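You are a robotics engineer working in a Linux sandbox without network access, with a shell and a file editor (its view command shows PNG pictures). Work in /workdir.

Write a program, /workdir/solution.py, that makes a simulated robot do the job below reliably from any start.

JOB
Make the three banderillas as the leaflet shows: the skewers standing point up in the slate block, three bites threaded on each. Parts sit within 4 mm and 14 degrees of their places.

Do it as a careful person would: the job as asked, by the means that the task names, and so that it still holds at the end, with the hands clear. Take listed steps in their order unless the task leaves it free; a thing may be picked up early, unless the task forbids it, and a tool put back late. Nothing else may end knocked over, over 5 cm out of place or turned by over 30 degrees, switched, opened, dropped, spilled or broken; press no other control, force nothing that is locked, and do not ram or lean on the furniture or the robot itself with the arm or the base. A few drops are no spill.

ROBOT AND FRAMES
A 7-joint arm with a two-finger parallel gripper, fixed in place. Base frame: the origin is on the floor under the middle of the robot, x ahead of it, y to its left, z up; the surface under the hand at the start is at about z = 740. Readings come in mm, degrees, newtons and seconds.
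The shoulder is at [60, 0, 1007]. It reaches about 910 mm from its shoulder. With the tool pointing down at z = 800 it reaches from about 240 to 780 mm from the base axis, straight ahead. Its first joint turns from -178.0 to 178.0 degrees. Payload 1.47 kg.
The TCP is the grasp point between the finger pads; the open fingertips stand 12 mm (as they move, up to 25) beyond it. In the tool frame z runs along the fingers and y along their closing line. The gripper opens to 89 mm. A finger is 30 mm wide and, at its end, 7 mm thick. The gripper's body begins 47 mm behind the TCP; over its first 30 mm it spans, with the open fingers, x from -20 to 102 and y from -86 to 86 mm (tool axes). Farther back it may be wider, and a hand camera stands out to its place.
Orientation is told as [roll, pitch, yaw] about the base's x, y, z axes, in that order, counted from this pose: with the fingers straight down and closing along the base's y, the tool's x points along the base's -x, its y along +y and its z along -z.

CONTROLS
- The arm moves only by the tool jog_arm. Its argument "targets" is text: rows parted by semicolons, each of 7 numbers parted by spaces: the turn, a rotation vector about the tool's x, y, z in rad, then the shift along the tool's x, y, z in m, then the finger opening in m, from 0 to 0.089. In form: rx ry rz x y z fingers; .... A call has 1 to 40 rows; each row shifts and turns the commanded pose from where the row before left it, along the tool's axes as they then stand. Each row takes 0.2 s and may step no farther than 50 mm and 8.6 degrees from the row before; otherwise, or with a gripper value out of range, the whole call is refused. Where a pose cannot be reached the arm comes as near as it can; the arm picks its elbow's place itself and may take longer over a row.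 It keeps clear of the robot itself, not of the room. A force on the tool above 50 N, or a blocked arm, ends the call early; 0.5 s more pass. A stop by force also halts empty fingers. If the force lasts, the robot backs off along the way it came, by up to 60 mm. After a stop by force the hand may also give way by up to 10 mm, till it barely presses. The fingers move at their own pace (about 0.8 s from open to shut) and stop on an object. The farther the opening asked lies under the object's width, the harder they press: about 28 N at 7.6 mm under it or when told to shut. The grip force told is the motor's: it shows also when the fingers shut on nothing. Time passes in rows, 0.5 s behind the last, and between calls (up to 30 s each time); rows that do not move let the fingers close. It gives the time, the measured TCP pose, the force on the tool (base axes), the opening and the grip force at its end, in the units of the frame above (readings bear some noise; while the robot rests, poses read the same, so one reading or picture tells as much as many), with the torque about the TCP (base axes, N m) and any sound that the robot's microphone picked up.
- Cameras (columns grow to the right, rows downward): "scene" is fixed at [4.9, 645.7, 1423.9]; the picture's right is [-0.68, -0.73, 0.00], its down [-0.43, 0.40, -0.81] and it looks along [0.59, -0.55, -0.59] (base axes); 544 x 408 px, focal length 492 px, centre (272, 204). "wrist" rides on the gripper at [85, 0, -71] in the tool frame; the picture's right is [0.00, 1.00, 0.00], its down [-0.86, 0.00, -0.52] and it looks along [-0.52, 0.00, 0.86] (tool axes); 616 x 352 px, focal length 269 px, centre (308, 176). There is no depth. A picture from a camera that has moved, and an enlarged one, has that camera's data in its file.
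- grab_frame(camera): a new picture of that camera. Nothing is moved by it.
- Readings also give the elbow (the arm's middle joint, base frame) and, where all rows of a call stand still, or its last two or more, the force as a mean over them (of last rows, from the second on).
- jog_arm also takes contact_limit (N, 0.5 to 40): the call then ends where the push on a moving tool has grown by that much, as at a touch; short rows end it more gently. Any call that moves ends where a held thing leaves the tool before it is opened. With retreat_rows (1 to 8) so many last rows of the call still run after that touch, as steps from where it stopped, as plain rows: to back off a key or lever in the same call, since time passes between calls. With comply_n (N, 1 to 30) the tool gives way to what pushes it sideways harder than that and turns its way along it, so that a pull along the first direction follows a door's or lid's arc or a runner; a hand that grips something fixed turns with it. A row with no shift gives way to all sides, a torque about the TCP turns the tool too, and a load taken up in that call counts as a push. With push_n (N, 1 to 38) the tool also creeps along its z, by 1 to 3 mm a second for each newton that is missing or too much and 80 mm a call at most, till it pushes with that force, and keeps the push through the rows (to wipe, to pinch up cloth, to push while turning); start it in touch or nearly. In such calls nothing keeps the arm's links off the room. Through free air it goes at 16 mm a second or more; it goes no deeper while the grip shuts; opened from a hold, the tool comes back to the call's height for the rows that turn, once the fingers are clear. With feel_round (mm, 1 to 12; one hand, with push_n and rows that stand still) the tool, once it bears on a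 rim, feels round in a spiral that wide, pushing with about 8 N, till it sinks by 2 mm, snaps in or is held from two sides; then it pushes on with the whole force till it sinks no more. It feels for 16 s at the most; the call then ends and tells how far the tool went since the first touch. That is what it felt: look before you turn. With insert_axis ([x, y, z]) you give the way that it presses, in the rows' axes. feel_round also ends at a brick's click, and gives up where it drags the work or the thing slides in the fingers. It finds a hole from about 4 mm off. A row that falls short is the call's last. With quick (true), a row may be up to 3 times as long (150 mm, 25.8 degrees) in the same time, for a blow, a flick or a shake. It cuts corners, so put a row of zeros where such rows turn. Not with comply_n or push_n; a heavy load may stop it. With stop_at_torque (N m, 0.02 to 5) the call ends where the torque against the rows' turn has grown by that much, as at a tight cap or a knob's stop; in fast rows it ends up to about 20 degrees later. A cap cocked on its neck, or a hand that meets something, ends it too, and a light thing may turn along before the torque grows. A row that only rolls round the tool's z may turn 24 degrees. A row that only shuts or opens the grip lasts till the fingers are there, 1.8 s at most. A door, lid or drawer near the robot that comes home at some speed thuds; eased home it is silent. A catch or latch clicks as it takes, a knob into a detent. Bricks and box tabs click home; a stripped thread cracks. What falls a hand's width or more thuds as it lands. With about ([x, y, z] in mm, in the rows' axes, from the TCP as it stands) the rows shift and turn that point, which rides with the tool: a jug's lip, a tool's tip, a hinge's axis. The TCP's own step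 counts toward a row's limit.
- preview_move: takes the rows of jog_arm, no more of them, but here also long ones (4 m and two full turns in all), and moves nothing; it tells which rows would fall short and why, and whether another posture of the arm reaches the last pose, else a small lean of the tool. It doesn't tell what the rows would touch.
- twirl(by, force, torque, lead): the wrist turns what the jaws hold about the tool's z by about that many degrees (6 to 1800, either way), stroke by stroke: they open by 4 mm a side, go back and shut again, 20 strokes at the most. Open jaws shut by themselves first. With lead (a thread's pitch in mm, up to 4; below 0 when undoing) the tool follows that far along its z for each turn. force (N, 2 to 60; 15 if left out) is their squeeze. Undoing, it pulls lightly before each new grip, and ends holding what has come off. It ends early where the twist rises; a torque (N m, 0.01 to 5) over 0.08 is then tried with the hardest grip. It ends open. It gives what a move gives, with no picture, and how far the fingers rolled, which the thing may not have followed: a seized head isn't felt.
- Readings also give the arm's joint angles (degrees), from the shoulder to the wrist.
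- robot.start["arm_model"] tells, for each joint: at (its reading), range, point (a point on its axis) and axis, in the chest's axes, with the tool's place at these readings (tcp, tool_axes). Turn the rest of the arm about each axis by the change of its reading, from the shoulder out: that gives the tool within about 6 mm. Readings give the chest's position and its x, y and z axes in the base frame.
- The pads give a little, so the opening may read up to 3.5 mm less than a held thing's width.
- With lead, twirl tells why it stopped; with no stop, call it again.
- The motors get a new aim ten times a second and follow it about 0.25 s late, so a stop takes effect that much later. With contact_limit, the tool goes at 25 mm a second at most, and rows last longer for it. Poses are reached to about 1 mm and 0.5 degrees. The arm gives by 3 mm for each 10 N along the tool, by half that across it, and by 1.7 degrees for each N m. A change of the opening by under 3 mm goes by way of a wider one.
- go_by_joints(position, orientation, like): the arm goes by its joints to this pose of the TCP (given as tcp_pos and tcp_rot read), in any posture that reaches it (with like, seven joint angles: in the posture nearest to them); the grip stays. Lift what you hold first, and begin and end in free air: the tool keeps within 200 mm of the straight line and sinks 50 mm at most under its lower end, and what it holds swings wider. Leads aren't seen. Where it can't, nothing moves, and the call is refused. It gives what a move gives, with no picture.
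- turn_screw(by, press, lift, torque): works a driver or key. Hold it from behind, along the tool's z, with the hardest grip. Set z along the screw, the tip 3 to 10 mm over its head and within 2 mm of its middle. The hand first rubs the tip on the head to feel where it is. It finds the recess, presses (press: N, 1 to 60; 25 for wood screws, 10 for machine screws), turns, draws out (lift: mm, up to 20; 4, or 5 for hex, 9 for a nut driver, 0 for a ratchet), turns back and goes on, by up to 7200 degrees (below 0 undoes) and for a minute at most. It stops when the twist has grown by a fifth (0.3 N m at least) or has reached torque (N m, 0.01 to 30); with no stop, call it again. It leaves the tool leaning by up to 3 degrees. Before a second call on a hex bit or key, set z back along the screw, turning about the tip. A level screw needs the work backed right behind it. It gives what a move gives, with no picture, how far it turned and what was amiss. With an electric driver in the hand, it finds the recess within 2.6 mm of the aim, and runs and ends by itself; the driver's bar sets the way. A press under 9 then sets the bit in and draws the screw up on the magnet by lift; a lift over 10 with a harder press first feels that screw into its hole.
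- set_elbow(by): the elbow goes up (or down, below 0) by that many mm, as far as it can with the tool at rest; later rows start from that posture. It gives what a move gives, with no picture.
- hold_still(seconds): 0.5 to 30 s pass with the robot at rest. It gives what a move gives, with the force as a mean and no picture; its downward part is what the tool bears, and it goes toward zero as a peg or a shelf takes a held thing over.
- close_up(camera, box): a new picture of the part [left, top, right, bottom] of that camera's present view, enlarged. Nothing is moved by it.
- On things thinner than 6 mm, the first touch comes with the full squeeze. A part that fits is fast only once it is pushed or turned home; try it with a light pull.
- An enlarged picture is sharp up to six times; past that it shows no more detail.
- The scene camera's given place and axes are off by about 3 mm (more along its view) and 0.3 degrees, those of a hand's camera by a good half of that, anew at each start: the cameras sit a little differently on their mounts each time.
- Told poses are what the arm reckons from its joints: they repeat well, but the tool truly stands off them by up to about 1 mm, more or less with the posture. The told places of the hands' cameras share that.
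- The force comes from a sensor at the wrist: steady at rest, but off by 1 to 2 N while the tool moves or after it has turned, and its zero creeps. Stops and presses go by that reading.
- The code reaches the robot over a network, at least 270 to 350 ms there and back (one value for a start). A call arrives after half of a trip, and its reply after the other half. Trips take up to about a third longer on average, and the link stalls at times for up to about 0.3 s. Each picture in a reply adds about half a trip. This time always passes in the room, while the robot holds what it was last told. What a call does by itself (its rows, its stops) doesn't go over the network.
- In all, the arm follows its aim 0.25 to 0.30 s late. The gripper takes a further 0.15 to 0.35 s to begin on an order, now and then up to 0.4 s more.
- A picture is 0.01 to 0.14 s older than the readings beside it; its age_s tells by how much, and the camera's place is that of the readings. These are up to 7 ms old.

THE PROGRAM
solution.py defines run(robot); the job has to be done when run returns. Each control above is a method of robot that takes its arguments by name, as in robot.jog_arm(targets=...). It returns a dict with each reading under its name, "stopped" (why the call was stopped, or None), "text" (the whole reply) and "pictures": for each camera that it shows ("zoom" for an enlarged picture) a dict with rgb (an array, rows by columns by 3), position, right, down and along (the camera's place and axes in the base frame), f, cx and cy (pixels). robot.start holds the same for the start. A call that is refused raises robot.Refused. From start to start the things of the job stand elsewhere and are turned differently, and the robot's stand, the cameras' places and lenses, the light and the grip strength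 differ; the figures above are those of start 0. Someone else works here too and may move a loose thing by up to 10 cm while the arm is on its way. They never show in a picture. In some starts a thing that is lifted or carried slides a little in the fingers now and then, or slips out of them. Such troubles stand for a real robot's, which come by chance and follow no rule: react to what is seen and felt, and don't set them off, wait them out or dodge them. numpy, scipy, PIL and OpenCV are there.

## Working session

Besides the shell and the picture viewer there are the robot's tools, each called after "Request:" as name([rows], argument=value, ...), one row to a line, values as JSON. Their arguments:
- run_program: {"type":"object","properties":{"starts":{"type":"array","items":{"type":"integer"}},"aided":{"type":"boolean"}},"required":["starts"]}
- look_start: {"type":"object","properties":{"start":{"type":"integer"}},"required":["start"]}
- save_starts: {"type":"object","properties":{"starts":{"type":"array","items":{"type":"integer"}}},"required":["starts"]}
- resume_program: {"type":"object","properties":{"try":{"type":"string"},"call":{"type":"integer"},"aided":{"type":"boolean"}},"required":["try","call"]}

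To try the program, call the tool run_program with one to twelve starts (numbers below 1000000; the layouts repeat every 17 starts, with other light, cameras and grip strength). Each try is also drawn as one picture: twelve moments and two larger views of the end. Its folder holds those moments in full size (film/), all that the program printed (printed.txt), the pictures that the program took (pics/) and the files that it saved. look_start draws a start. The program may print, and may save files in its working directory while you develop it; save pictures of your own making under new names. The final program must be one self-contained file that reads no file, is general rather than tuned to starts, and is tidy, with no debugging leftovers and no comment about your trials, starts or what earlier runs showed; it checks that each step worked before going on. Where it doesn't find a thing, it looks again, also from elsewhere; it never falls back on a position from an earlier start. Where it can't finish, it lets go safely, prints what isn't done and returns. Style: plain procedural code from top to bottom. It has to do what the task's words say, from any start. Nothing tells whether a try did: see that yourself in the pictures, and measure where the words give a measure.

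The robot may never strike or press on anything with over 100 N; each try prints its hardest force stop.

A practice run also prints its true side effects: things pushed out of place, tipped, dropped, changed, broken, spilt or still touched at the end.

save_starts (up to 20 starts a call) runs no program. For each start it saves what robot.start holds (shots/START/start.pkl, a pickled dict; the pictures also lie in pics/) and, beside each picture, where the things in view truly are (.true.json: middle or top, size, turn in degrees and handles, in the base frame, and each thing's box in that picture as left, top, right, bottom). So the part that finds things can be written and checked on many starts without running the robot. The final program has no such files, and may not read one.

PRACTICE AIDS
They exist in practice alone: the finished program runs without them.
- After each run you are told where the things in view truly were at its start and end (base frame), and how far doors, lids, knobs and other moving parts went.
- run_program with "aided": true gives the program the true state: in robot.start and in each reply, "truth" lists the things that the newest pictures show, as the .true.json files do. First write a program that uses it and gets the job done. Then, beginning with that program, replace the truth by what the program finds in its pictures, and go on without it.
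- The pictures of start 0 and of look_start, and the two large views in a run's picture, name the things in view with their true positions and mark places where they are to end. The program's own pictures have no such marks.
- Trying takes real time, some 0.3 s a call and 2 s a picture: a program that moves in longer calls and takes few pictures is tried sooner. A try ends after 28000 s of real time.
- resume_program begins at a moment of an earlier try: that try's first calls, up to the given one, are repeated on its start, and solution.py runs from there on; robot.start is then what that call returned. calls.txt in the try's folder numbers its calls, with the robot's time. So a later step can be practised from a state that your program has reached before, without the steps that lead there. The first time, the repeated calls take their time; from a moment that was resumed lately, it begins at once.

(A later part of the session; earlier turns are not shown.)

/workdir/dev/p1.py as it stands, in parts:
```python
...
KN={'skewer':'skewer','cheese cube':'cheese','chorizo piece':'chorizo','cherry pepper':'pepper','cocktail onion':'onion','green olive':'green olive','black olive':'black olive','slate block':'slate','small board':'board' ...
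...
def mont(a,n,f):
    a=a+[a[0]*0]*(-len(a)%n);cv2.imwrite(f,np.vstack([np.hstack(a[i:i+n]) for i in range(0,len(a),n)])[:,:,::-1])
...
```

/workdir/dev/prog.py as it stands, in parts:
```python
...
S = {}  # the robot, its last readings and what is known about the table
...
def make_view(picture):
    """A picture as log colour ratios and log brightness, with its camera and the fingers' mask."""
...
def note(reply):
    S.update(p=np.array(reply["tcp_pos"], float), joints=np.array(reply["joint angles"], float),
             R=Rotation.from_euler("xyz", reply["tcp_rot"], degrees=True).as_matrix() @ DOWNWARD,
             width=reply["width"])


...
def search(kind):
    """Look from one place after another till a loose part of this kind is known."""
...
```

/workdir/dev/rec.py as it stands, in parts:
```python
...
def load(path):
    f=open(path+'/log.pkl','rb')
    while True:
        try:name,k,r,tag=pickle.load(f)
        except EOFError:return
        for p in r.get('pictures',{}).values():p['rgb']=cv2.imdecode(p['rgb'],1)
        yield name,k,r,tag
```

```bash
cd /workdir; cat src/e_task.py; cat dev/trace_.py dev/wrap.py dev/build.py dev/rec.py
```

```text
# ---------------------------------------------------------------- looking

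def take_frame():
    return make_view(S["robot"].grab_frame(camera="wrist")["pictures"]["wrist"])


def take_zoom(frame, points, margin):
    """An enlarged picture of the part of a frame that holds these points and a margin round them."""
    pixels, depth = project(frame, np.atleast_2d(points))
    whole = np.array(frame["free"].shape[::-1], float)
    needed = np.ptp(pixels, axis=0) + 2 * margin * frame["f"] / depth.mean()
    half = whole / 2 * np.clip((needed / whole).max(), 1 / 6, 1)
    middle = np.clip((pixels.min(0) + pixels.max(0)) / 2, half, whole - half)
    reply = S["robot"].close_up(camera="wrist", box=np.r_[middle - half, middle + half].tolist())
    return make_view(reply["pictures"]["zoom"])


def update_slate(frame):
    """Measure the block anew; if it is not where it was, seek it in the frame. False if not seen."""
    old = dict(S["slate"], p=np.r_[S["slate"]["p"][:2], TABLE + SIZE["slate"][2] / 2])
    hiding = seated_parts() + ([carried(S["held"], S["p"], S["R"])] if S["held"] else [])
    view = dict(frame, free=frame["free"] * (1 - silhouette(frame, hiding, 3)))
    slate = fit([view], old, (5, 5, 0.4, 0, 0, 2))
    if slate["match"] < 0.45:
        for slate in find_slabs([view], "slate", 1):
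            if slate["R"][:, 0] @ old["R"][:, 0] < 0:
                slate["R"] = slate["R"] @ turn([0, 0, 180])
    if slate["match"] >= 0.45:
        S["slate"] = slate
    return slate["match"] >= 0.45


def update_loose(frame):
    """Forget the loose parts that are gone from their places and take up the new ones in a frame."""
    def still_there(part):
        shown = presence(frame, part)
        return shown is None or shown > 0.3

    S["loose"] = [part for part in S["loose"] if still_there(part)]
    known = S["leaflet"] + seated_parts()
    for spot, kinds in likely_spots(frame, sorted(set(PARTS)), known + S["loose"])[:20]:
        if sample(frame, silhouette(frame, S["loose"], 1), spot[None])[0] > 0.5:
            continue
        zoom = take_zoom(frame, spot, 110 if kinds[0] == "skewer" else 35)
        part = max((identify(zoom, kind, spot) for kind in kinds), key=lambda part: part["merit"])
        if part["merit"] > 0.55:
            S["loose"] = [other for other in S["loose"] if length(other["p"] - part["p"]) > 11] + [part]


def survey_posture(bearing, radius, height, tilt):
    p = SHOULDER * [1, 1, 0] + turn([0, 0, bearing]) @ [radius, 0, TABLE + height]
    return solve_arm(p, tool_axes(bearing + 180, tilt))


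def survey():
    """Look the table over from high up. False if the block is not found."""
    for radius, height, tilt in ((400, 320, -45), (350, 340, -30)):
        postures = [survey_posture(bearing, radius, height, tilt) for bearing in (15, 45, -15)]
        frames = []
        for joints in postures:
            if not take_posture(joints):
                jog([arm_pose(joints)[:2]])
            if not S["camera shift"].any():
                set_fingers(50)
                zoom = take_zoom(take_frame(), S["p"] + 15 * S["R"][:, 2], 26)
                error = camera_error(zoom)
                if error is not None:
                    S["camera shift"] = error
            frames.append(take_frame())
        S["leaflet"] = []
        S["leaflet"] = find_leaflet(frames)
        S["boards"] = find_slabs(frames, "board", 3)
        for S["slate"] in find_slabs(frames, "slate", 1):
            for joints in postures[2], postures[0], postures[1]:
                travel(joints)
                update_loose(take_frame())
            return True
    return False


def loose_of(kind):
    return [part for part in S["loose"] if part["kind"] == kind]


def search(kind):
    """Look from one place after another till a loose part of this kind is known."""
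    rounds = ((400, 320, -45), (310, 280, -20), (520, 300, -50))
    for (radius, height, tilt), bearing in itertools.product(rounds, (0, -30, 30, 60)):
        joints = survey_posture(bearing, radius, height, tilt)
        if loose_of(kind):
            break
        if joints is not None and room_at(joints, obstacles()) > 20 and travel(joints):
            update_loose(take_frame())
    return bool(loose_of(kind))


def look_at(point):
    """Bring the camera over a point of the table and update what is known there. Gives the frame."""
    bearing, radius = heading(point - SHOULDER), length((point - SHOULDER)[:2])
    around = obstacles()
    for back in range(70, 400, 40):
        back = min(back, radius - 320)
        joints = survey_posture(bearing, radius - back, 200, -16 - back / 7)
        if joints is not None and joints[3] > 55 and room_at(joints, around) > 20:
            travel(joints)
            if abs(S["joints"] - joints)[3:].max() > 20:
                take_posture(joints)
            break
    frame = take_frame()
    update_loose(frame)
    return frame


def look_closely(frame, part):
    """Measure a loose part anew in an enlarged picture. False if it is not there."""
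    zoom = take_zoom(frame, points_of([part]), 15)
    seen = identify(zoom, part["kind"], part["p"])
    if seen["merit"] > 0.55:
        part.update(seen)
    return seen["merit"] > 0.55


def forget(part):
    S["loose"] = [other for other in S["loose"] if other is not part]


def measure_held(frame):
    """Find how the held part sits in the fingers now. False if it is not seen well."""
    part = carried(S["held"], S["p"], S["R"])
    views = [unmasked(take_zoom(frame, pieces_of(part)[0], 10))]
    if part["kind"] == "skewer":
        views.append(unmasked(frame))
    fits = []
    for x, z, pitch in itertools.product((0, -5, 5), (0, -5, 5), (0, -15, 15)):
        guess = thing(part["kind"], part["p"] + S["R"] @ [x, 0, z], turn(S["R"][:, 1] * pitch) @ part["R"])
        turning = (0.7, 12, 0.7) if part["kind"] in SQUARE else (3, 6, 3)
        fits.append(fit(views, guess, (4, 1, 4, *turning), S["R"]))
        if fits[0]["match"] > 0.7:
            break
    seen = max(fits, key=lambda part: part["match"])
    if seen["match"] < 0.3:
        return False
    if part["kind"] != "skewer":
        hole, plain = find_hole(views[0], seen, 6)
        if plain < 0.3:
            return False
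        if part["kind"] in BARREL_END:
            axis = unit(hole - seen["p"])
            seen["R"] = turn(np.degrees(np.cross(seen["R"][:, 2], axis))) @ seen["R"]
    S["held"] = in_tool(seen, S["p"], S["R"])
    return True


def seen_seated(layer, hole):
    """The part at a seat as it shows from here, or None if there is none."""
    seat, frame = seat_of(layer, hole), take_frame()
    views = [take_zoom(frame, pieces_of(seat)[0], 10), frame]
    yaws = (0, 30, -30) if seat["kind"] == "cheese" else (0,)
    fits = [fit(views, thing(seat["kind"], seat["p"] + UP * lift, turn([0, 0, yaw]) @ seat["R"]),
                (0.5, 0.5, 8, 0, 0, 20 * (seat["kind"] == "cheese")))
            for yaw in yaws for lift in (0, 8)]
    seen = max(fits, key=lambda part: part["match"])
    return seen if seen["match"] > 0.35 else None


# ---------------------------------------------------------------- handling

def still_held():
    """Whether the fingers still have the part. If not, it is to be sought under the hand."""
    if S["held"] and abs(S["width"] - grip_width(S["held"])) > 5.5:
        S["lost at"] = carried(S["held"], S["p"], S["R"])["p"]
        S["held"] = None
    return S["held"] is not None


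def pick(part, plan):
    """Take a loose part with a planned grip, after a last look from just over it."""
    S["opening"] = plan["opening"]
    S["misses"].append((part["p"], plan["R"]))
    if not travel(plan["above"]):
        return False
    frame = take_frame()
    seen = fit([take_zoom(frame, points_of([part]), 10)], part, (5, 5, 0, 0, 0, 4))
    if seen["match"] < 0.4 or length(seen["p"] - part["p"]) > 5:
        S["misses"].pop()
        return False
    p, R = plan["p"] + seen["p"] - part["p"], plan["R"]
    if not settle(p + UP * (HOVER - 8), R, 0.8):
        return False
    jog([(p, R)], step=4, contact_limit=5)
    if S["p"][2] > p[2] + 2.5:
        rise(p[2] + HOVER - S["p"][2])
        return False
    width = grip_width(plan["held"])
    set_fingers(width - 9)
    if abs(S["width"] - width) > 3.5:
        set_fingers(plan["opening"])
        rise(HOVER)
        return False
    forget(part)
    S.update({"held": plan["held"], "up in tool": R[2]})
    rise(HOVER)
    return still_held()


def let_go(clear_by):
    set_fingers(S["width"] + 10)
    S["held"] = None
    rise(clear_by)


def park(layer=None, hole=None):
    """Put the held part down on a free spot of the table."""
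    measure_held(take_frame())
    plan = plan_parking(S["held"], layer, hole) or plan_parking(S["held"], None, None)
    if plan and travel(plan["above"]) and still_held():
        jog([(plan["p"], plan["R"])], step=4, contact_limit=4)
    elif still_held():
        jog([(S["p"] - UP * (S["p"][2] - TABLE), S["R"])], step=4, contact_limit=4)
    if still_held():
        S["loose"].append(carried(S["held"], S["p"], S["R"]))
        let_go(HOVER)


def lower_onto_seat(layer, hole):
    """Carry the held part over its seat, line it up and lower it. True if it went down."""
    entry = entry_height(layer, hole)
    for _ in range(6):
        plan = still_held() and plan_seat(S["held"], layer, hole, obstacles())
        if not plan:
            return False
        planned = seat_pose(S["held"], layer, hole, plan["yaw"])
        if not travel(plan["above"]) or not still_held():
            continue
        frame = take_frame()
        if not measure_held(frame) or not update_slate(frame):
            return False
        p, R = seat_pose(S["held"], layer, hole, plan["yaw"])
        if length(p - planned[0]) > 2 or length(turn_vector(R.T @ planned[1])) > 3:
            continue
        if not settle(p + UP * (entry + 4), R, 0.4):
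            continue
        if jog([(p + UP * max(entry - 9, plan["short"]), R)], step=2, contact_limit=4):
            jog([(p + UP * plan["short"], R)], step=5, contact_limit=6)
        if still_held() and S["p"][2] < p[2] + min(plan["short"] + 4, entry - 5):
            return True
        rise(p[2] + entry + 20 - S["p"][2])
    return False


def release_at_seat(layer, hole):
    """Let go and see that the part sits home and square; if not, take hold of it once more."""
    seat, width = seat_of(layer, hole), grip_width(S["held"])
    S["held"] = None
    for attempt in range(3):
        if attempt:
            set_fingers(width - 4)
        set_fingers(width + 10)
        seen = seen_seated(layer, hole)
        askew = seen and abs((heading(seen["R"][:, 0] @ seat["R"]) + 45) % 90 - 45) > 8
        if seen and not askew and seen["p"][2] < seat["p"][2] + 4:
            break
    rise(seat_of(0, hole)["p"][2] + POINT + 40 - S["p"][2])
    return seen is not None


def add_part(layer, hole):
    """One try at bringing a part to its seat, or at making that possible. True once it sits there."""
    kind = LAYERS[layer][hole]
    if S["lost at"] is not None:
        look_at(S["lost at"])
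        S["lost at"] = None
    if not search(kind):
        return False
    spot = min(loose_of(kind), key=lambda part: length(part["p"] - SHOULDER))["p"]
    frame = look_at(spot)
    part = min(loose_of(kind), key=lambda part: length(part["p"] - spot), default=None)
    if part is None or length(part["p"] - spot) > 40:
        return False
    if not look_closely(frame, part):
        forget(part)
        return False
    plan = plan_pick(part, obstacles(without=part), layer, hole)
    if plan is None:
        make_room(part)
    elif pick(part, plan):
        if plan["direct"] and lower_onto_seat(layer, hole):
            return release_at_seat(layer, hole)
        if still_held():
            park(layer, hole)
    return False


def make_room(part):
    """Move away the nearest loose neighbour of a part that the hand cannot get at."""
    for other in sorted(S["loose"], key=lambda other: length(points_of([other]) - part["p"]).min()):
        plan = other is not part and plan_pick(other, obstacles(without=other))
        if plan:
            if pick(other, plan):
                park()
            return


def build():
    """Work through the leaflet's steps till they are done or one cannot be."""
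    for layer in range(len(LAYERS)):
        for hole in hole_order(layer):
            if not any(add_part(layer, hole) for _ in range(10)):
                return
            S["built"][hole] += 1


def run(robot):
    S.clear()
    S.update({"robot": robot, "cast": None, "camera shift": np.zeros(3), "slate": None, "boards": [],
              "leaflet": [], "loose": [], "built": [0, 0, 0], "held": None, "lost at": None,
              "misses": []})
    note(robot.start)
    S.update(aim=(S["p"], S["R"]), opening=min(S["width"], 89))
    if not survey():
        print("Not done: the slate block was not found.")
        return
    build()
    look_at(S["slate"]["p"])
    for hole, count in enumerate(S["built"]):
        if count < len(LAYERS):
            missing = ", ".join(kinds[hole] for kinds in LAYERS[count:])
            print("Not done: banderilla %d lacks: %s." % (hole + 1, missing))
import numpy as np,time,traceback,os
from rec import Rec
def wrap(g,record=True):
    S=g['S'];out=open('trace.txt' if record else '/tmp/trace.txt','w');T={'t':0,'r':None};stack=['']
    r1=lambda v:np.round(v,1).tolist()
    def fmt(x):
        if isinstance(x,dict):
            if 'tone' in x:return 'view'
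            if 'kind' in x:
                a=x['R'][:,2];return '%s%s ax%s yaw%d'%(x['kind'],r1(x['p']),np.round(a,2).tolist(),g['heading'](x['R'][:,0] if abs(a[2])>.7 else a))+''.join(' %s%.2f'%(k[:2],x[k]) for k in('match','merit') if k in x)
            return '{'+' '.join('%s=%s'%(k,fmt(v)) for k,v in x.items() if k not in('held',))+'}'
        if isinstance(x,np.ndarray):
            if x.shape==(3,3):return '(y%d t%d r%d)'%(g['heading'](-x[:,0]),round(-np.degrees(np.arcsin(x[2,0]))),round(np.degrees(np.arctan2(x[2,1],-x[2,2]))))
            return str(x.round().astype(int).tolist() if len(x)==7 else r1(x))
        if isinstance(x,float):return '%.2f'%x
        if isinstance(x,(list,tuple)):return '['+', '.join(map(fmt,x))+']'
        return 'tree' if 'KDTree' in str(type(x)) else str(x)
    def log(s):out.write('%d %.0fs %s%s\n'%(T['r'].n,T['t'],' '*len(stack),s));out.flush()
    g['_log']=log;g['_fmt']=fmt
    def hook(name,extra=None,when=None,args=False):
        if name not in g:return
        f=g[name]
        def w(*a,**k):
            stack.append(name);t0=time.process_time()
            try:r=f(*a,**k)
            finally:stack.pop()
            dt=time.process_time()-t0
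            if when is None or when(a,r):log('%s%s -> %s %s%s'%(name,fmt(list(a)) if args else '',fmt(r),extra(a,r) if extra else '',' cpu%.0f'%dt if dt>4 and name.startswith('plan') else ''))
            return r
        g[name]=w
    inside=lambda *n:(lambda a,r:stack and stack[-1] in n)
    for n in('camera_error','find_leaflet','find_slabs','hole_order','plan_parking','park','make_room','lower_onto_seat','release_at_seat','seen_seated','square_up','final_check'):hook(n)
    hook('add_part',args=True);hook('search',when=lambda a,r:not r)
    hook('pick',lambda a,r:'w%.1f'%S['width'])
    hook('plan_pick',when=lambda a,r:'plan_parking' not in stack);hook('plan_seat',when=inside('lower_onto_seat'))
    hook('look_closely',lambda a,r:fmt(a[1]));hook('update_slate',lambda a,r:fmt(S['slate']))
    prev=set()
    def diff(a,r):
        cur={p['kind'][:3]+'(%d,%d%s)'%(round(p['p'][0],-1),round(p['p'][1],-1),'' if abs(p['R'][2,2])>.7 else 'L') for p in S['loose']};return cur
    u0=g['update_loose']
    def upd(*a,**k):
        b=diff(0,0);n=T['r'].n;stack.append('update_loose');u0(*a,**k);stack.pop();c=diff(0,0)
        if b!=c or T['r'].n>n+2:log('loose +%s -%s zooms %d'%(' '.join(c-b),' '.join(b-c),T['r'].n-n))
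    g['update_loose']=upd
    hook('identify',when=lambda a,r:stack[-1]=='look_closely' and r['merit']<.6)
    best={}
    def fw(a,r):
        if stack and stack[-1] in('measure_held','held_as_seen'):best['m']=max(best.get('m',0),r['match']);best['n']=best.get('n',0)+1
        return stack and stack[-1]=='pick'
    hook('fit',when=fw)
    hook('find_hole',when=lambda a,r:best.update(h=r[1]) if stack[-1] in('measure_held','held_as_seen') else None)
    hook('measure_held',lambda a,r:fmt(S['held'])+' w%.1f '%S['width']+fmt({k:best.pop(k) for k in list(best)}))
    hook('travel',lambda a,r:'q%s plan%s'%(fmt(S['joints']),fmt(a[0])),when=lambda a,r:not r or abs(S['joints']-a[0])[3:].max()>15)
    hook('take_posture',lambda a,r:fmt(S['joints']),when=lambda a,r:stack[-1]!='survey' or not r)
    hook('settle',lambda a,r:'err%s'%r1(S['p']-a[0]),when=lambda a,r:not r or np.linalg.norm(S['p']-a[0])>a[2])
    n0=g['note']
    def note(r):
        T['t']=r['time_s'];T['last']=r;n0(r)
        if r.get('stopped'):log('STOP %s F%s %s'%(r['tcp_pos'],r['ft_force'],r['stopped'][:110]))
    g['note']=note
    j0=g['jog']
    def jog(poses,*a,**k):
        r=j0(poses,*a,**k)
        if 'contact_limit' in k:log('lower %s err%s F%s'%(r,r1(S['p']-poses[-1][0]),T['last']['ft_force']))
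        return r
    g['jog']=jog
    run0=g['run']
    def run(robot):
        T['r']=Rec(robot) if record else robot
        T['r'].tag=lambda:'/'.join(stack)
        try:run0(T['r'])
        except Exception:log(traceback.format_exc());print(traceback.format_exc()[-600:])
        log('END built %s cpu %.0f'%(S['built'],time.process_time()))
    return run


# ---- development wrapper
import sys;sys.path.insert(0,'/workdir/dev')
import trace_
run=trace_.wrap(globals())
import glob,sys
src=''.join(open(f).read() for f in sorted(glob.glob('/workdir/src/*.py')))
open('/workdir/dev/prog.py','w').write(src)
if 'final' in sys.argv:open('/workdir/solution.py','w').write(src)
if 'dev' in sys.argv:open('/workdir/solution.py','w').write(src+open('/workdir/dev/wrap.py').read())
import pickle,cv2,time
class Rec:
    """Proxy that logs every call and reply."""
    def __init__(s,robot):
        s.r=robot;s.start=robot.start;s.Refused=robot.Refused;s.f=open('log.pkl','wb');s.tag=None;s.n=0;s.put('start',{},robot.start)
    def put(s,name,k,r):
        r=dict(r);r['pictures']={c:dict(p,rgb=cv2.imencode('.png',p['rgb'])[1]) for c,p in r.get('pictures',{}).items()}
        pickle.dump((name,k,r,s.tag() if callable(s.tag) else s.tag),s.f);s.f.flush()
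    def __getattr__(s,name):
        def call(**k):
            s.n+=1
            try:r=getattr(s.r,name)(**k)
            except s.Refused as e:
                s.put(name,k,{'refused':str(e)});raise
            s.put(name,k,r);return r
        return call
def load(path):
    f=open(path+'/log.pkl','rb')
    while True:
        try:name,k,r,tag=pickle.load(f)
        except EOFError:return
        for p in r.get('pictures',{}).values():p['rgb']=cv2.imdecode(p['rgb'],1)
        yield name,k,r,tag
```

```bash
cd /workdir; head -70 runs/016_start2/trace.txt | cut -c1-200; ls runs/016_start0 runs/016_start0/film; cat dev/p1.py | head -60; cat dev/ed.py
```

```text
1 4s  take_posture -> True [16, -46, 0, 160, -1, 21, 1]
4 6s  camera_error -> [3.6, 1.1, -2.0] 
6 9s  take_posture -> True [44, -46, 1, 160, 1, 21, 0]
8 12s  take_posture -> True [-15, -46, -1, 159, 0, 21, 0]
9 12s  find_leaflet -> [leaflet[881.2, 287.2, 872.5] ax[0.0, 0.0, 1.0] yaw6 ma0.87] 
9 12s  find_slabs -> [board[555.8, 460.6, 745.0] ax[0.0, 0.0, 1.0] yaw110 ma0.75, board[502.1, -103.3, 745.0] ax[0.0, 0.0, 1.0] yaw75 ma0.77] 
9 12s  find_slabs -> [slate[420.3, 177.2, 756.0] ax[0.0, 0.0, 1.0] yaw152 ma0.77] 
20 15s  loose +pep(800,-20) pep(690,70) gre(680,250) ske(740,-30L) cho(450,-110) ske(710,-60L) bla(650,-160) che(640,130) oni(690,200) - zooms 9
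25 23s  loose +gre(600,440) ske(690,450L) che(590,530) - zooms 3
28 28s  hole_order -> [0, 1, 2] 
31 34s   look_closely -> True skewer[710.4, -57.3, 746.0] ax[-0.01, -1.0, 0.0] yaw-90 ma0.92 me0.93
31 34s   plan_pick -> {cost=1.22 p=[710.1, -76.1, 770.0] R=(y89 t25 r0) above=[-14, 52, 0, 67, 26, 69, 65] opening=26.00 direct=True} 
34 39s    fit -> skewer[710.6, -58.9, 746.0] ax[-0.01, -1.0, 0.0] yaw-90 ma0.75 me0.93 
37 45s    lower True err[0.5, 0.5, 0.2] F[0.0, 0.2, -0.1]
39 49s   pick -> True w12.0
39 49s    plan_seat -> {cost=1.11 yaw=90 short=8 above=[36, 60, -2, 61, -27, 117, 153]} 
40 54s    travel -> True q[49, 63, -26, 62, -12, 114, 143] plan[36, 60, -2, 61, -27, 117, 153]
42 54s    measure_held -> True skewer[-9.9, 0.1, 33.5] ax[0.92, -0.0, -0.4] yaw0 w12.0 {m=0.65 n=27}
42 54s    update_slate -> True slate[421.3, 177.0, 755.8] ax[0.0, 0.0, 1.0] yaw151 ma0.89
42 54s    plan_seat -> {cost=0.94 yaw=90 short=4 above=[35, 62, 0, 58, -29, 121, 153]} 
43 57s    travel -> True q[49, 65, -27, 58, -12, 116, 142] plan[35, 62, 0, 58, -29, 121, 153]
45 57s    measure_held -> True skewer[-13.8, 0.4, 37.5] ax[0.93, 0.0, -0.38] yaw0 w12.0 {m=0.62 n=27}
45 57s    update_slate -> True slate[421.3, 177.2, 755.9] ax[0.0, 0.0, 1.0] yaw151 ma0.90
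45 57s    plan_seat -> {cost=0.84 yaw=90 short=0 above=[35, 65, 1, 53, -30, 124, 152]} 
46 59s    travel -> True q[48, 68, -27, 54, -13, 120, 141] plan[35, 65, 1, 53, -30, 124, 152]
48 59s    measure_held -> True skewer[-12.2, 0.5, 35.6] ax[0.92, -0.0, -0.39] yaw0 w12.0 {m=0.60 n=27}
48 59s    update_slate -> True slate[421.1, 177.1, 755.8] ax[0.0, 0.0, 1.0] yaw151 ma0.89
48 59s    plan_seat -> {cost=0.88 yaw=90 short=2 above=[36, 63, -1, 56, -29, 122, 152]} 
49 62s    travel -> True q[48, 67, -27, 56, -12, 118, 142] plan[36, 63, -1, 56, -29, 122, 152]
51 62s    measure_held -> True skewer[-12.6, 0.3, 36.6] ax[0.92, 0.0, -0.38] yaw0 w12.0 {m=0.63 n=27}
51 62s    update_slate -> True slate[421.3, 177.0, 755.8] ax[0.0, 0.0, 1.0] yaw151 ma0.88
55 68s    settle -> True err[-0.5, 0.0, -0.2]
56 71s    STOP [506.3, 163.4, 809.1] F[-0.2, -0.2, 0.5] stopped in row 8: the force on the tool changed by as much as was asked; the commanded pose now lies on the ro
56 71s    lower False err[0.5, -1.2, 2.6] F[-0.2, -0.2, 0.5]
57 72s    plan_seat -> {cost=0.91 yaw=90 short=2 above=[35, 64, 0, 55, -29, 123, 152]} 
58 74s    travel -> True q[48, 66, -27, 56, -12, 118, 141] plan[35, 64, 0, 55, -29, 123, 152]
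60 74s    measure_held -> True skewer[-10.7, 0.1, 34.2] ax[0.92, 0.0, -0.4] yaw0 w12.0 {m=0.64 n=27}
60 74s    update_slate -> True slate[421.3, 177.1, 755.8] ax[0.0, 0.0, 1.0] yaw151 ma0.87
60 74s    plan_seat -> {cost=0.94 yaw=90 short=4 above=[36, 62, -2, 57, -28, 121, 152]} 
61 76s    travel -> True q[49, 65, -27, 58, -12, 117, 142] plan[36, 62, -2, 57, -28, 121, 152]
63 76s    measure_held -> True skewer[-11.3, 0.3, 34.9] ax[0.92, 0.0, -0.4] yaw0 w12.0 {m=0.64 n=27}
63 76s    update_slate -> True slate[421.3, 177.1, 755.8] ax[0.0, 0.0, 1.0] yaw151 ma0.86
67 84s    STOP [505.0, 163.3, 809.1] F[-0.1, -0.5, 0.3] stopped in row 7: the force on the tool changed by as much as was asked; the commanded pose now lies on the ro
67 84s    lower False err[-0.2, -0.1, 4.1] F[-0.1, -0.5, 0.3]
68 85s   lower_onto_seat -> False 
70 85s    measure_held -> True skewer[-14.1, 0.4, 37.8] ax[0.93, 0.0, -0.38] yaw0 w12.0 {m=0.63 n=27}
70 85s    plan_parking -> {p=[335.3, 393.2, 776.2] R=(y-125 t22 r0) above=[55, 30, 0, 100, 0, 72, 0]} 
72 97s    lower True err[1.5, 0.7, -1.2] F[0.0, -0.1, 0.5]
74 100s   park -> None 
74 100s  add_part[0, 0] -> False 
75 102s   travel -> True q[42, -32, 15, 160, 16, 25, -12] plan[55, -31, 0, 160, 0, 25, 0]
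77 102s   loose +ske(330,380L) -ske(320,370L) zooms 1
78 102s   look_closely -> True skewer[325.4, 379.2, 746.0] ax[0.58, 0.82, 0.0] yaw54 ma0.69 me0.82
78 102s   plan_pick -> {cost=1.19 p=[336.3, 394.6, 770.0] R=(y-125 t25 r0) above=[55, 33, 0, 97, 0, 75, 0] opening=26.00 direct=True} 
81 107s    fit -> skewer[327.0, 381.7, 746.0] ax[0.58, 0.82, 0.0] yaw54 ma0.73 me0.82 
86 116s    lower True err[-0.4, -0.3, 0.4] F[0.0, -0.1, 0.2]
88 120s   pick -> True w12.0
88 120s    plan_seat -> {cost=1.22 yaw=90 short=10 above=[36, 60, -2, 61, -27, 118, 153]} 
89 126s    travel -> True q[53, 65, -33, 63, -8, 113, 140] plan[36, 60, -2, 61, -27, 118, 153]
91 126s    measure_held -> True skewer[-12.4, 0.3, 36.3] ax[0.92, 0.01, -0.4] yaw0 w12.0 {m=0.58 n=27}
91 126s    update_slate -> True slate[421.2, 177.1, 755.9] ax[0.0, 0.0, 1.0] yaw151 ma0.92
91 126s    plan_seat -> {cost=0.85 yaw=90 short=2 above=[35, 63, 0, 56, -29, 122, 152]} 
92 129s    travel -> True q[52, 67, -33, 58, -8, 116, 139] plan[35, 63, 0, 56, -29, 122, 152]
94 129s    measure_held -> True skewer[-14.0, 0.6, 37.8] ax[0.92, 0.01, -0.39] yaw0 w12.0 {m=0.60 n=27}
94 129s    update_slate -> True slate[421.1, 177.2, 755.8] ax[0.0, 0.0, 1.0] yaw151 ma0.87
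98 135s    settle -> True err[0.4, -0.6, 0.5]
99 138s    STOP [505.9, 164.9, 810.1] F[0.1, -0.2, 0.9] stopped in row 8: the force on the tool changed by as much as was asked; the commanded pose now lies on the ro
99 138s    lower False err[-0.2, -0.0, 1.7] F[0.1, -0.2, 0.9]
100 139s    plan_seat -> {cost=0.79 yaw=90 short=0 above=[36, 64, -2, 55, -28, 122, 151]} 
101 140s    travel -> True q[52, 68, -33, 56, -8, 118, 139] plan[36, 64, -2, 55, -28, 122, 151]
runs/016_start0:
calls.txt
film
film.png
log.pkl
pics
printed.txt
solution.py
trace.txt

runs/016_start0/film:
00_0s.png
01_23s.png
02_63s.png
03_86s.png
04_131s.png
05_169s.png
06_249s.png
07_309s.png
08_437s.png
09_546s.png
10_714s.png
11_765s.png
import sys,time;sys.path.insert(0,'dev')
from rec import load
from prog import *
import prog
KN={'skewer':'skewer','cheese cube':'cheese','chorizo piece':'chorizo','cherry pepper':'pepper','cocktail onion':'onion','green olive':'green olive','black olive':'black olive','slate block':'slate','small board':'board'}
def views(s,shift=np.zeros(3)):
    S.update(cast=None,boards=[],slate=None,leaflet=[]);S['camera shift']=shift;out=[];T={}
    for n,k,r,tag in load(f'runs/014_start{s}'):
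        if 'tcp_pos' in r:S.update(p=np.array(r['tcp_pos']),R=Rotation.from_euler('xyz',r['tcp_rot'],degrees=True).as_matrix()@DOWNWARD,width=r['width'])
        for t in r.get('truth',[]):T[t['name'],tuple(t['centre'])]=t
        if n in('grab_frame','close_up'):
            if tag=='survey' and not any(o['tag']=='survey' for o in out):S['cast']=None
            p=list(r['pictures'].values())[0];v=make_view(p);v.update(tag=tag,n=n,rgb=p['rgb'],p=S['p'],R=S['R'],w=S['width'],k=k);out.append(v)
    return out,list(T.values())
def draw(v,items,col=(0,255,255),im=None):
    im=v['rgb'].copy() if im is None else im
    for it in items:
        for u in project(v,outline(v,it)[0] if it['kind']!='leaflet' else points_of([it]))[0]:
            if abs(u).max()<2000:cv2.circle(im,(int(round(u[0])),int(round(u[1]))),1,col,-1)
    return im
def mont(a,n,f):
    a=a+[a[0]*0]*(-len(a)%n);cv2.imwrite(f,np.vstack([np.hstack(a[i:i+n]) for i in range(0,len(a),n)])[:,:,::-1])
STARTS=(20,24,25,26,29,30,32,33)

def scene(V):
    sv=[v for v in V if v['tag']=='survey'];S['leaflet']=find_leaflet(sv);S['slate']=find_slabs(sv,'slate',1)[0];S['boards']=find_slabs(sv,'board',3);return sv
if __name__=='__main__':
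  ims=[]
  for s in STARTS:
    V,T=views(s);sv=scene(V);print('---',s,end='')
    for b in S['leaflet']+[S['slate']]+S['boards']:
        t=min(T,key=lambda t:length(t['centre']-b['p']));print('  ',b['kind'][0],(b['p']-t['centre']).round(1)[:2],round((heading(b['R'][:,0])-t['yaw']+45)%90-45,1),round(b['match'],2),end='')
    print();hit=set();fp=[];lo=1
    for v in sv:
        for p,ks in likely_spots(v,list(SIZE)[:7],S['leaflet']):
            ok=[i for i,t in enumerate(T) if KN.get(t['name']) in ks and length(t['centre']-p)<(65 if t['name']=='skewer' else 22)]
            hit|=set(ok)
            if not ok:fp.append('/'.join(k[:3] for k in ks))
    print('   missed',[(t['name'],t['centre']) for i,t in enumerate(T) if i not in hit and t['size'][0]<40],'false',fp)
    ims+=[draw(v,[S['slate']]+S['boards']+S['leaflet']) for v in sv[::-1]]
  mont(ims[:6],3,'pics/a.png')
import glob,re
def sub(old,new,count=1):
    hits=[f for f in sorted(glob.glob('/workdir/src/*.py')) if old in open(f).read()]
    assert hits,('not found',old[:60])
    if count==1:assert len(hits)==1 and open(hits[0]).read().count(old)==1,('ambiguous',old[:60])
    for f in hits:
        s=open(f).read();open(f,'w').write(s.replace(old,new))
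def func(name,new):
    for f in sorted(glob.glob('/workdir/src/*.py')):
        s=open(f).read();m=re.search(r'^def %s\(.*?(?=^\S|\Z)'%name,s,re.S|re.M)
        if m:
            tail='\n\n\n' if m.end()<len(s) else '\n\n'
            open(f,'w').write(s[:m.start()]+(new.strip('\n')+tail if new.strip() else '')+s[m.end():]);return
    raise KeyError(name)
```

```bash
cd /workdir; cat > /tmp/a.py <<'E'
import sys;sys.path.insert(0,'dev')
from rec import load
for i,(n,k,r,t) in enumerate(load('runs/016_start0')):
    if 35<=i<=62:
        print(i,n,t.split('/')[-1] if t else '',{a:b for a,b in k.items() if a!='targets' and a!='box'},len(k.get('targets','').split(';')),r.get('time_s'),r.get('tcp_pos'),r.get('tcp_rot'),r.get('ft_force'),r.get('width'),list(r.get('pictures',{})))
        if i in(41,47,54,62):
            print([ (x) for x in r.get('truth',[]) if 'skewer' in str(x) or 'slate' in str(x)])
        if i==60:print(r['text'][:1500])
    if i>62:break
E
python /tmp/a.py
```

```text
35 jog_arm settle {} 2 39.9 [667.9, 273.0, 803.0] [-0.3, -25.1, 87.0] [-3.3, 0.4, 2.8] 26.0 []
36 jog_arm settle {} 2 41.2 [667.0, 272.3, 802.0] [0.1, -24.7, 86.8] [-3.1, 0.8, 3.0] 26.0 []
37 jog_arm pick {'contact_limit': 5} 10 44.0 [667.2, 272.8, 770.5] [0.0, -24.7, 86.9] [-0.2, -0.2, -0.2] 26.0 []
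38 jog_arm pick {} 2 45.9 [667.1, 272.8, 770.3] [0.0, -24.7, 86.8] [-0.2, -0.5, 0.0] 12.0 []
39 jog_arm pick {} 4 47.5 [666.9, 272.4, 810.1] [0.1, -24.7, 86.8] [-0.3, -0.4, 0.1] 12.0 []
40 jog_arm travel {} 21 52.7 [491.1, 66.8, 829.0] [-0.4, 65.1, 57.5] [4.4, -2.8, -0.7] 12.0 []
41 grab_frame lower_onto_seat {'camera': 'wrist'} 1 None None None None None ['wrist']
[{'name': 'slate block', 'centre': [412.0, 88.0, 756.0], 'size': [250.0, 68.0, 32.0], 'yaw': 147.0, 'tilt': 0, 'foot_top_z': [740.0, 772.0]}, {'name': 'skewer', 'centre': [478.0, 46.0, 854.0], 'size': [12.0, 12.0, 124.0], 'yaw': -122.0, 'tilt': 0, 'foot_top_z': [792.0, 916.0]}, {'name': 'skewer', 'centre': [755.0, -63.0, 746.0], 'size': [12.0, 12.0, 124.0], 'yaw': 111.0, 'tilt': 90, 'foot_top_z': [740.0, 752.0]}, {'name': 'skewer', 'centre': [709.0, -227.0, 746.0], 'size': [12.0, 12.0, 124.0], 'yaw': 82.0, 'tilt': 90, 'foot_top_z': [740.0, 752.0]}]
42 close_up measure_held {'camera': 'wrist'} 1 None None None None None ['zoom']
43 jog_arm travel {} 2 55.3 [492.6, 66.2, 830.6] [0.0, 66.1, 57.3] [4.3, -3.2, -0.1] 12.0 []
44 grab_frame lower_onto_seat {'camera': 'wrist'} 1 None None None None None ['wrist']
45 close_up measure_held {'camera': 'wrist'} 1 None None None None None ['zoom']
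46 jog_arm travel {} 2 57.9 [494.5, 68.8, 834.0] [0.5, 67.1, 57.8] [4.0, -3.4, -0.6] 12.0 []
47 grab_frame lower_onto_seat {'camera': 'wrist'} 1 None None None None None ['wrist']
[{'name': 'slate block', 'centre': [412.0, 88.0, 756.0], 'size': [250.0, 68.0, 32.0], 'yaw': 147.0, 'tilt': 0, 'foot_top_z': [740.0, 772.0]}, {'name': 'skewer', 'centre': [482.0, 48.0, 860.0], 'size': [12.0, 12.0, 124.0], 'yaw': -122.0, 'tilt': 2, 'foot_top_z': [798.0, 922.0]}, {'name': 'skewer', 'centre': [755.0, -63.0, 746.0], 'size': [12.0, 12.0, 124.0], 'yaw': 111.0, 'tilt': 90, 'foot_top_z': [740.0, 752.0]}, {'name': 'skewer', 'centre': [709.0, -227.0, 746.0], 'size': [12.0, 12.0, 124.0], 'yaw': 82.0, 'tilt': 90, 'foot_top_z': [740.0, 752.0]}]
48 close_up measure_held {'camera': 'wrist'} 1 None None None None None ['zoom']
49 jog_arm settle {} 3 60.8 [493.6, 67.6, 816.1] [0.2, 66.3, 57.5] [4.2, -3.1, -0.5] 12.0 []
50 jog_arm settle {} 2 62.1 [493.8, 67.7, 816.2] [0.2, 66.3, 57.5] [4.4, -3.1, -0.4] 12.0 []
51 jog_arm settle {} 2 63.3 [493.4, 67.7, 815.1] [0.2, 66.3, 57.5] [4.2, -2.9, -0.3] 12.0 []
52 jog_arm settle {} 2 64.6 [495.1, 67.5, 816.3] [1.4, 66.1, 58.1] [4.3, -3.2, -0.8] 12.0 []
53 jog_arm travel {} 2 65.8 [493.3, 67.5, 831.0] [0.5, 66.8, 57.7] [4.3, -3.0, -0.7] 12.0 []
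54 grab_frame lower_onto_seat {'camera': 'wrist'} 1 None None None None None ['wrist']
[{'name': 'slate block', 'centre': [412.0, 88.0, 756.0], 'size': [250.0, 68.0, 32.0], 'yaw': 147.0, 'tilt': 0, 'foot_top_z': [740.0, 772.0]}, {'name': 'skewer', 'centre': [480.0, 47.0, 857.0], 'size': [12.0, 12.0, 124.0], 'yaw': -122.0, 'tilt': 1, 'foot_top_z': [795.0, 919.0]}, {'name': 'skewer', 'centre': [755.0, -63.0, 746.0], 'size': [12.0, 12.0, 124.0], 'yaw': 111.0, 'tilt': 90, 'foot_top_z': [740.0, 752.0]}, {'name': 'skewer', 'centre': [709.0, -227.0, 746.0], 'size': [12.0, 12.0, 124.0], 'yaw': 82.0, 'tilt': 90, 'foot_top_z': [740.0, 752.0]}]
55 close_up measure_held {'camera': 'wrist'} 1 None None None None None ['zoom']
56 jog_arm settle {} 3 68.5 [494.3, 68.7, 816.3] [0.8, 67.4, 58.0] [4.4, -3.3, -0.2] 12.0 []
57 jog_arm settle {} 2 69.8 [494.3, 68.5, 817.5] [0.8, 67.4, 58.0] [4.3, -3.0, -0.8] 12.0 []
58 jog_arm settle {} 2 71.0 [494.4, 68.4, 816.3] [0.8, 67.4, 58.0] [4.2, -3.1, -0.6] 12.0 []
59 jog_arm settle {} 2 72.3 [494.3, 68.7, 817.3] [0.8, 67.4, 58.0] [4.0, -3.2, -0.6] 12.0 []
60 jog_arm lower_onto_seat {'contact_limit': 4} 8 74.6 [494.5, 68.7, 807.9] [0.8, 67.4, 58.0] [0.4, -0.3, 1.2] 12.0 []
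time_s: 74.6
tcp_pos: [494.5, 68.7, 807.9]
tcp_rot: [0.8, 67.4, 58.0]
ft_force: [0.4, -0.3, 1.2]
torque: [0.04, 0.0, -0.06]
width: 12.0
finger_force: 20.6
joint angles: [44.7, 57.8, -27.1, 78.5, -14.8, 103.9, 143.6]
elbow: [270.9, 174.9, 1124.2]
joints allow a turn about the tool's z of: [80.0, -350.0]
chest position: [-0.0, -0.0, 1007.1]
chest axes: [[1.0, 0.0, 0.0], [0.0, 1.0, 0.0], [0.0, 0.0, 1.0]]
stopped in row 7: the force on the tool changed by as much as was asked; the commanded pose now lies on the row's line, as far along as the tool got
61 jog_arm lower_onto_seat {} 3 76.0 [494.1, 69.0, 833.2] [0.7, 67.0, 57.9] [0.0, -0.2, -0.1] 12.0 []
62 jog_arm travel {} 2 77.3 [494.1, 69.0, 833.0] [0.8, 67.0, 58.0] [0.2, -0.1, -0.1] 12.0 []
[{'name': 'slate block', 'centre': [412.0, 88.0, 756.0], 'size': [250.0, 68.0, 32.0], 'yaw': 147.0, 'tilt': 0, 'foot_top_z': [740.0, 772.0]}, {'name': 'skewer', 'centre': [481.0, 48.0, 859.0], 'size': [12.0, 12.0, 124.0], 'yaw': -122.0, 'tilt': 2, 'foot_top_z': [797.0, 921.0]}, {'name': 'skewer', 'centre': [755.0, -63.0, 746.0], 'size': [12.0, 12.0, 124.0], 'yaw': 111.0, 'tilt': 90, 'foot_top_z': [740.0, 752.0]}, {'name': 'skewer', 'centre': [709.0, -227.0, 746.0], 'size': [12.0, 12.0, 124.0], 'yaw': 82.0, 'tilt': 90, 'foot_top_z': [740.0, 752.0]}]
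```

```bash
cd /workdir; cat > dev/rv.py <<'E'
"""Replay helpers: views of a recorded run."""
import sys,re;sys.path.insert(0,'/workdir/dev')
from rec import load
from prog import *
import prog
from p1 import draw,mont,KN
def replay(run,upto=10**9,want=None):
    run='/workdir/runs/'+run
    S.update(cast=None,boards=[],slate=None,leaflet=[],loose=[],built=[0,0,0],held=None,misses=[]);S['camera shift']=np.zeros(3)
    m=re.search(r'(\d+) \d+s +camera_error -> (\[.*?\])',open(run+'/trace.txt').read());out={};T=[]
    for i,(n,k,r,tag) in enumerate(load(run)):
        if i>upto:break
        if m and i>int(m[1]):S['camera shift']=np.array(eval(m[2]))
        if 'tcp_pos' in r:note(r)
        T=r.get('truth',T)
        v={'i':i,'tag':tag,'n':n,'p':S['p'],'R':S['R'],'w':S['width'],'k':k,'truth':T,'r':{a:b for a,b in r.items() if a!='pictures'}}
        if n in('grab_frame','close_up') and 'pictures' in r and (S['cast'] is None or want is None or want(i,tag)):
            p=list(r['pictures'].values())[0];v.update(make_view(p));v['rgb']=p['rgb']
        out[i]=v
    return out
def at(v):S.update(p=v['p'],R=v['R'],width=v['w'])
if __name__=='__main__':
    ids=list(map(int,sys.argv[3:]));ims=[]
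    for i,(n,k,r,tag) in enumerate(load('/workdir/runs/'+sys.argv[1])):
        if i in ids:
            im=cv2.resize(list(r['pictures'].values())[0]['rgb'],(616,352));cv2.putText(im,str(i),(5,20),0,.7,(0,255,0),2);ims.append(im)
        if i>=max(ids):break
    mont(ims,int(sys.argv[2]),'/workdir/pics/a.png')
E
python dev/build.py; python dev/rv.py 016_start0 2 41 42 32 33
```

```text
Traceback (most recent call last):
  File "/workdir/dev/rv.py", line 26, in <module>
    im=cv2.resize(list(r['pictures'].values())[0]['rgb'],(616,352));cv2.putText(im,str(i),(5,20),0,.7,(0,255,0),2);ims.append(im)
                  ~~~~~~~~~~~~~~~~~~~~~~~~~~~~^^^
IndexError: list index out of range
```

View /workdir/pics/a.png

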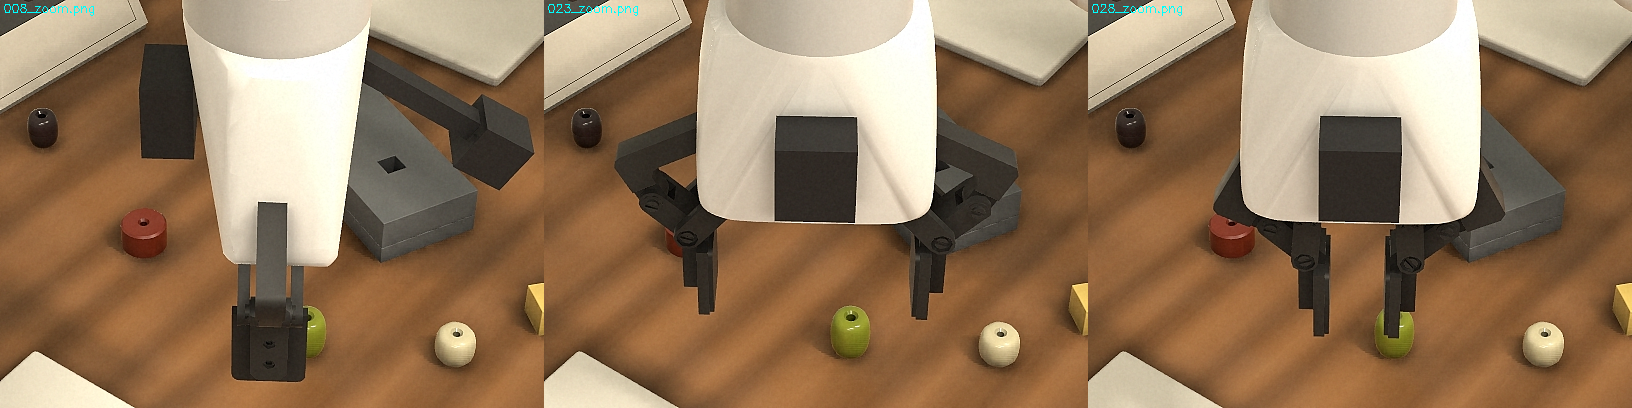

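```bash
cd /workdir; python dev/rv.py 016_start0 2 41 42 33 34
```

```text
(no output)
```

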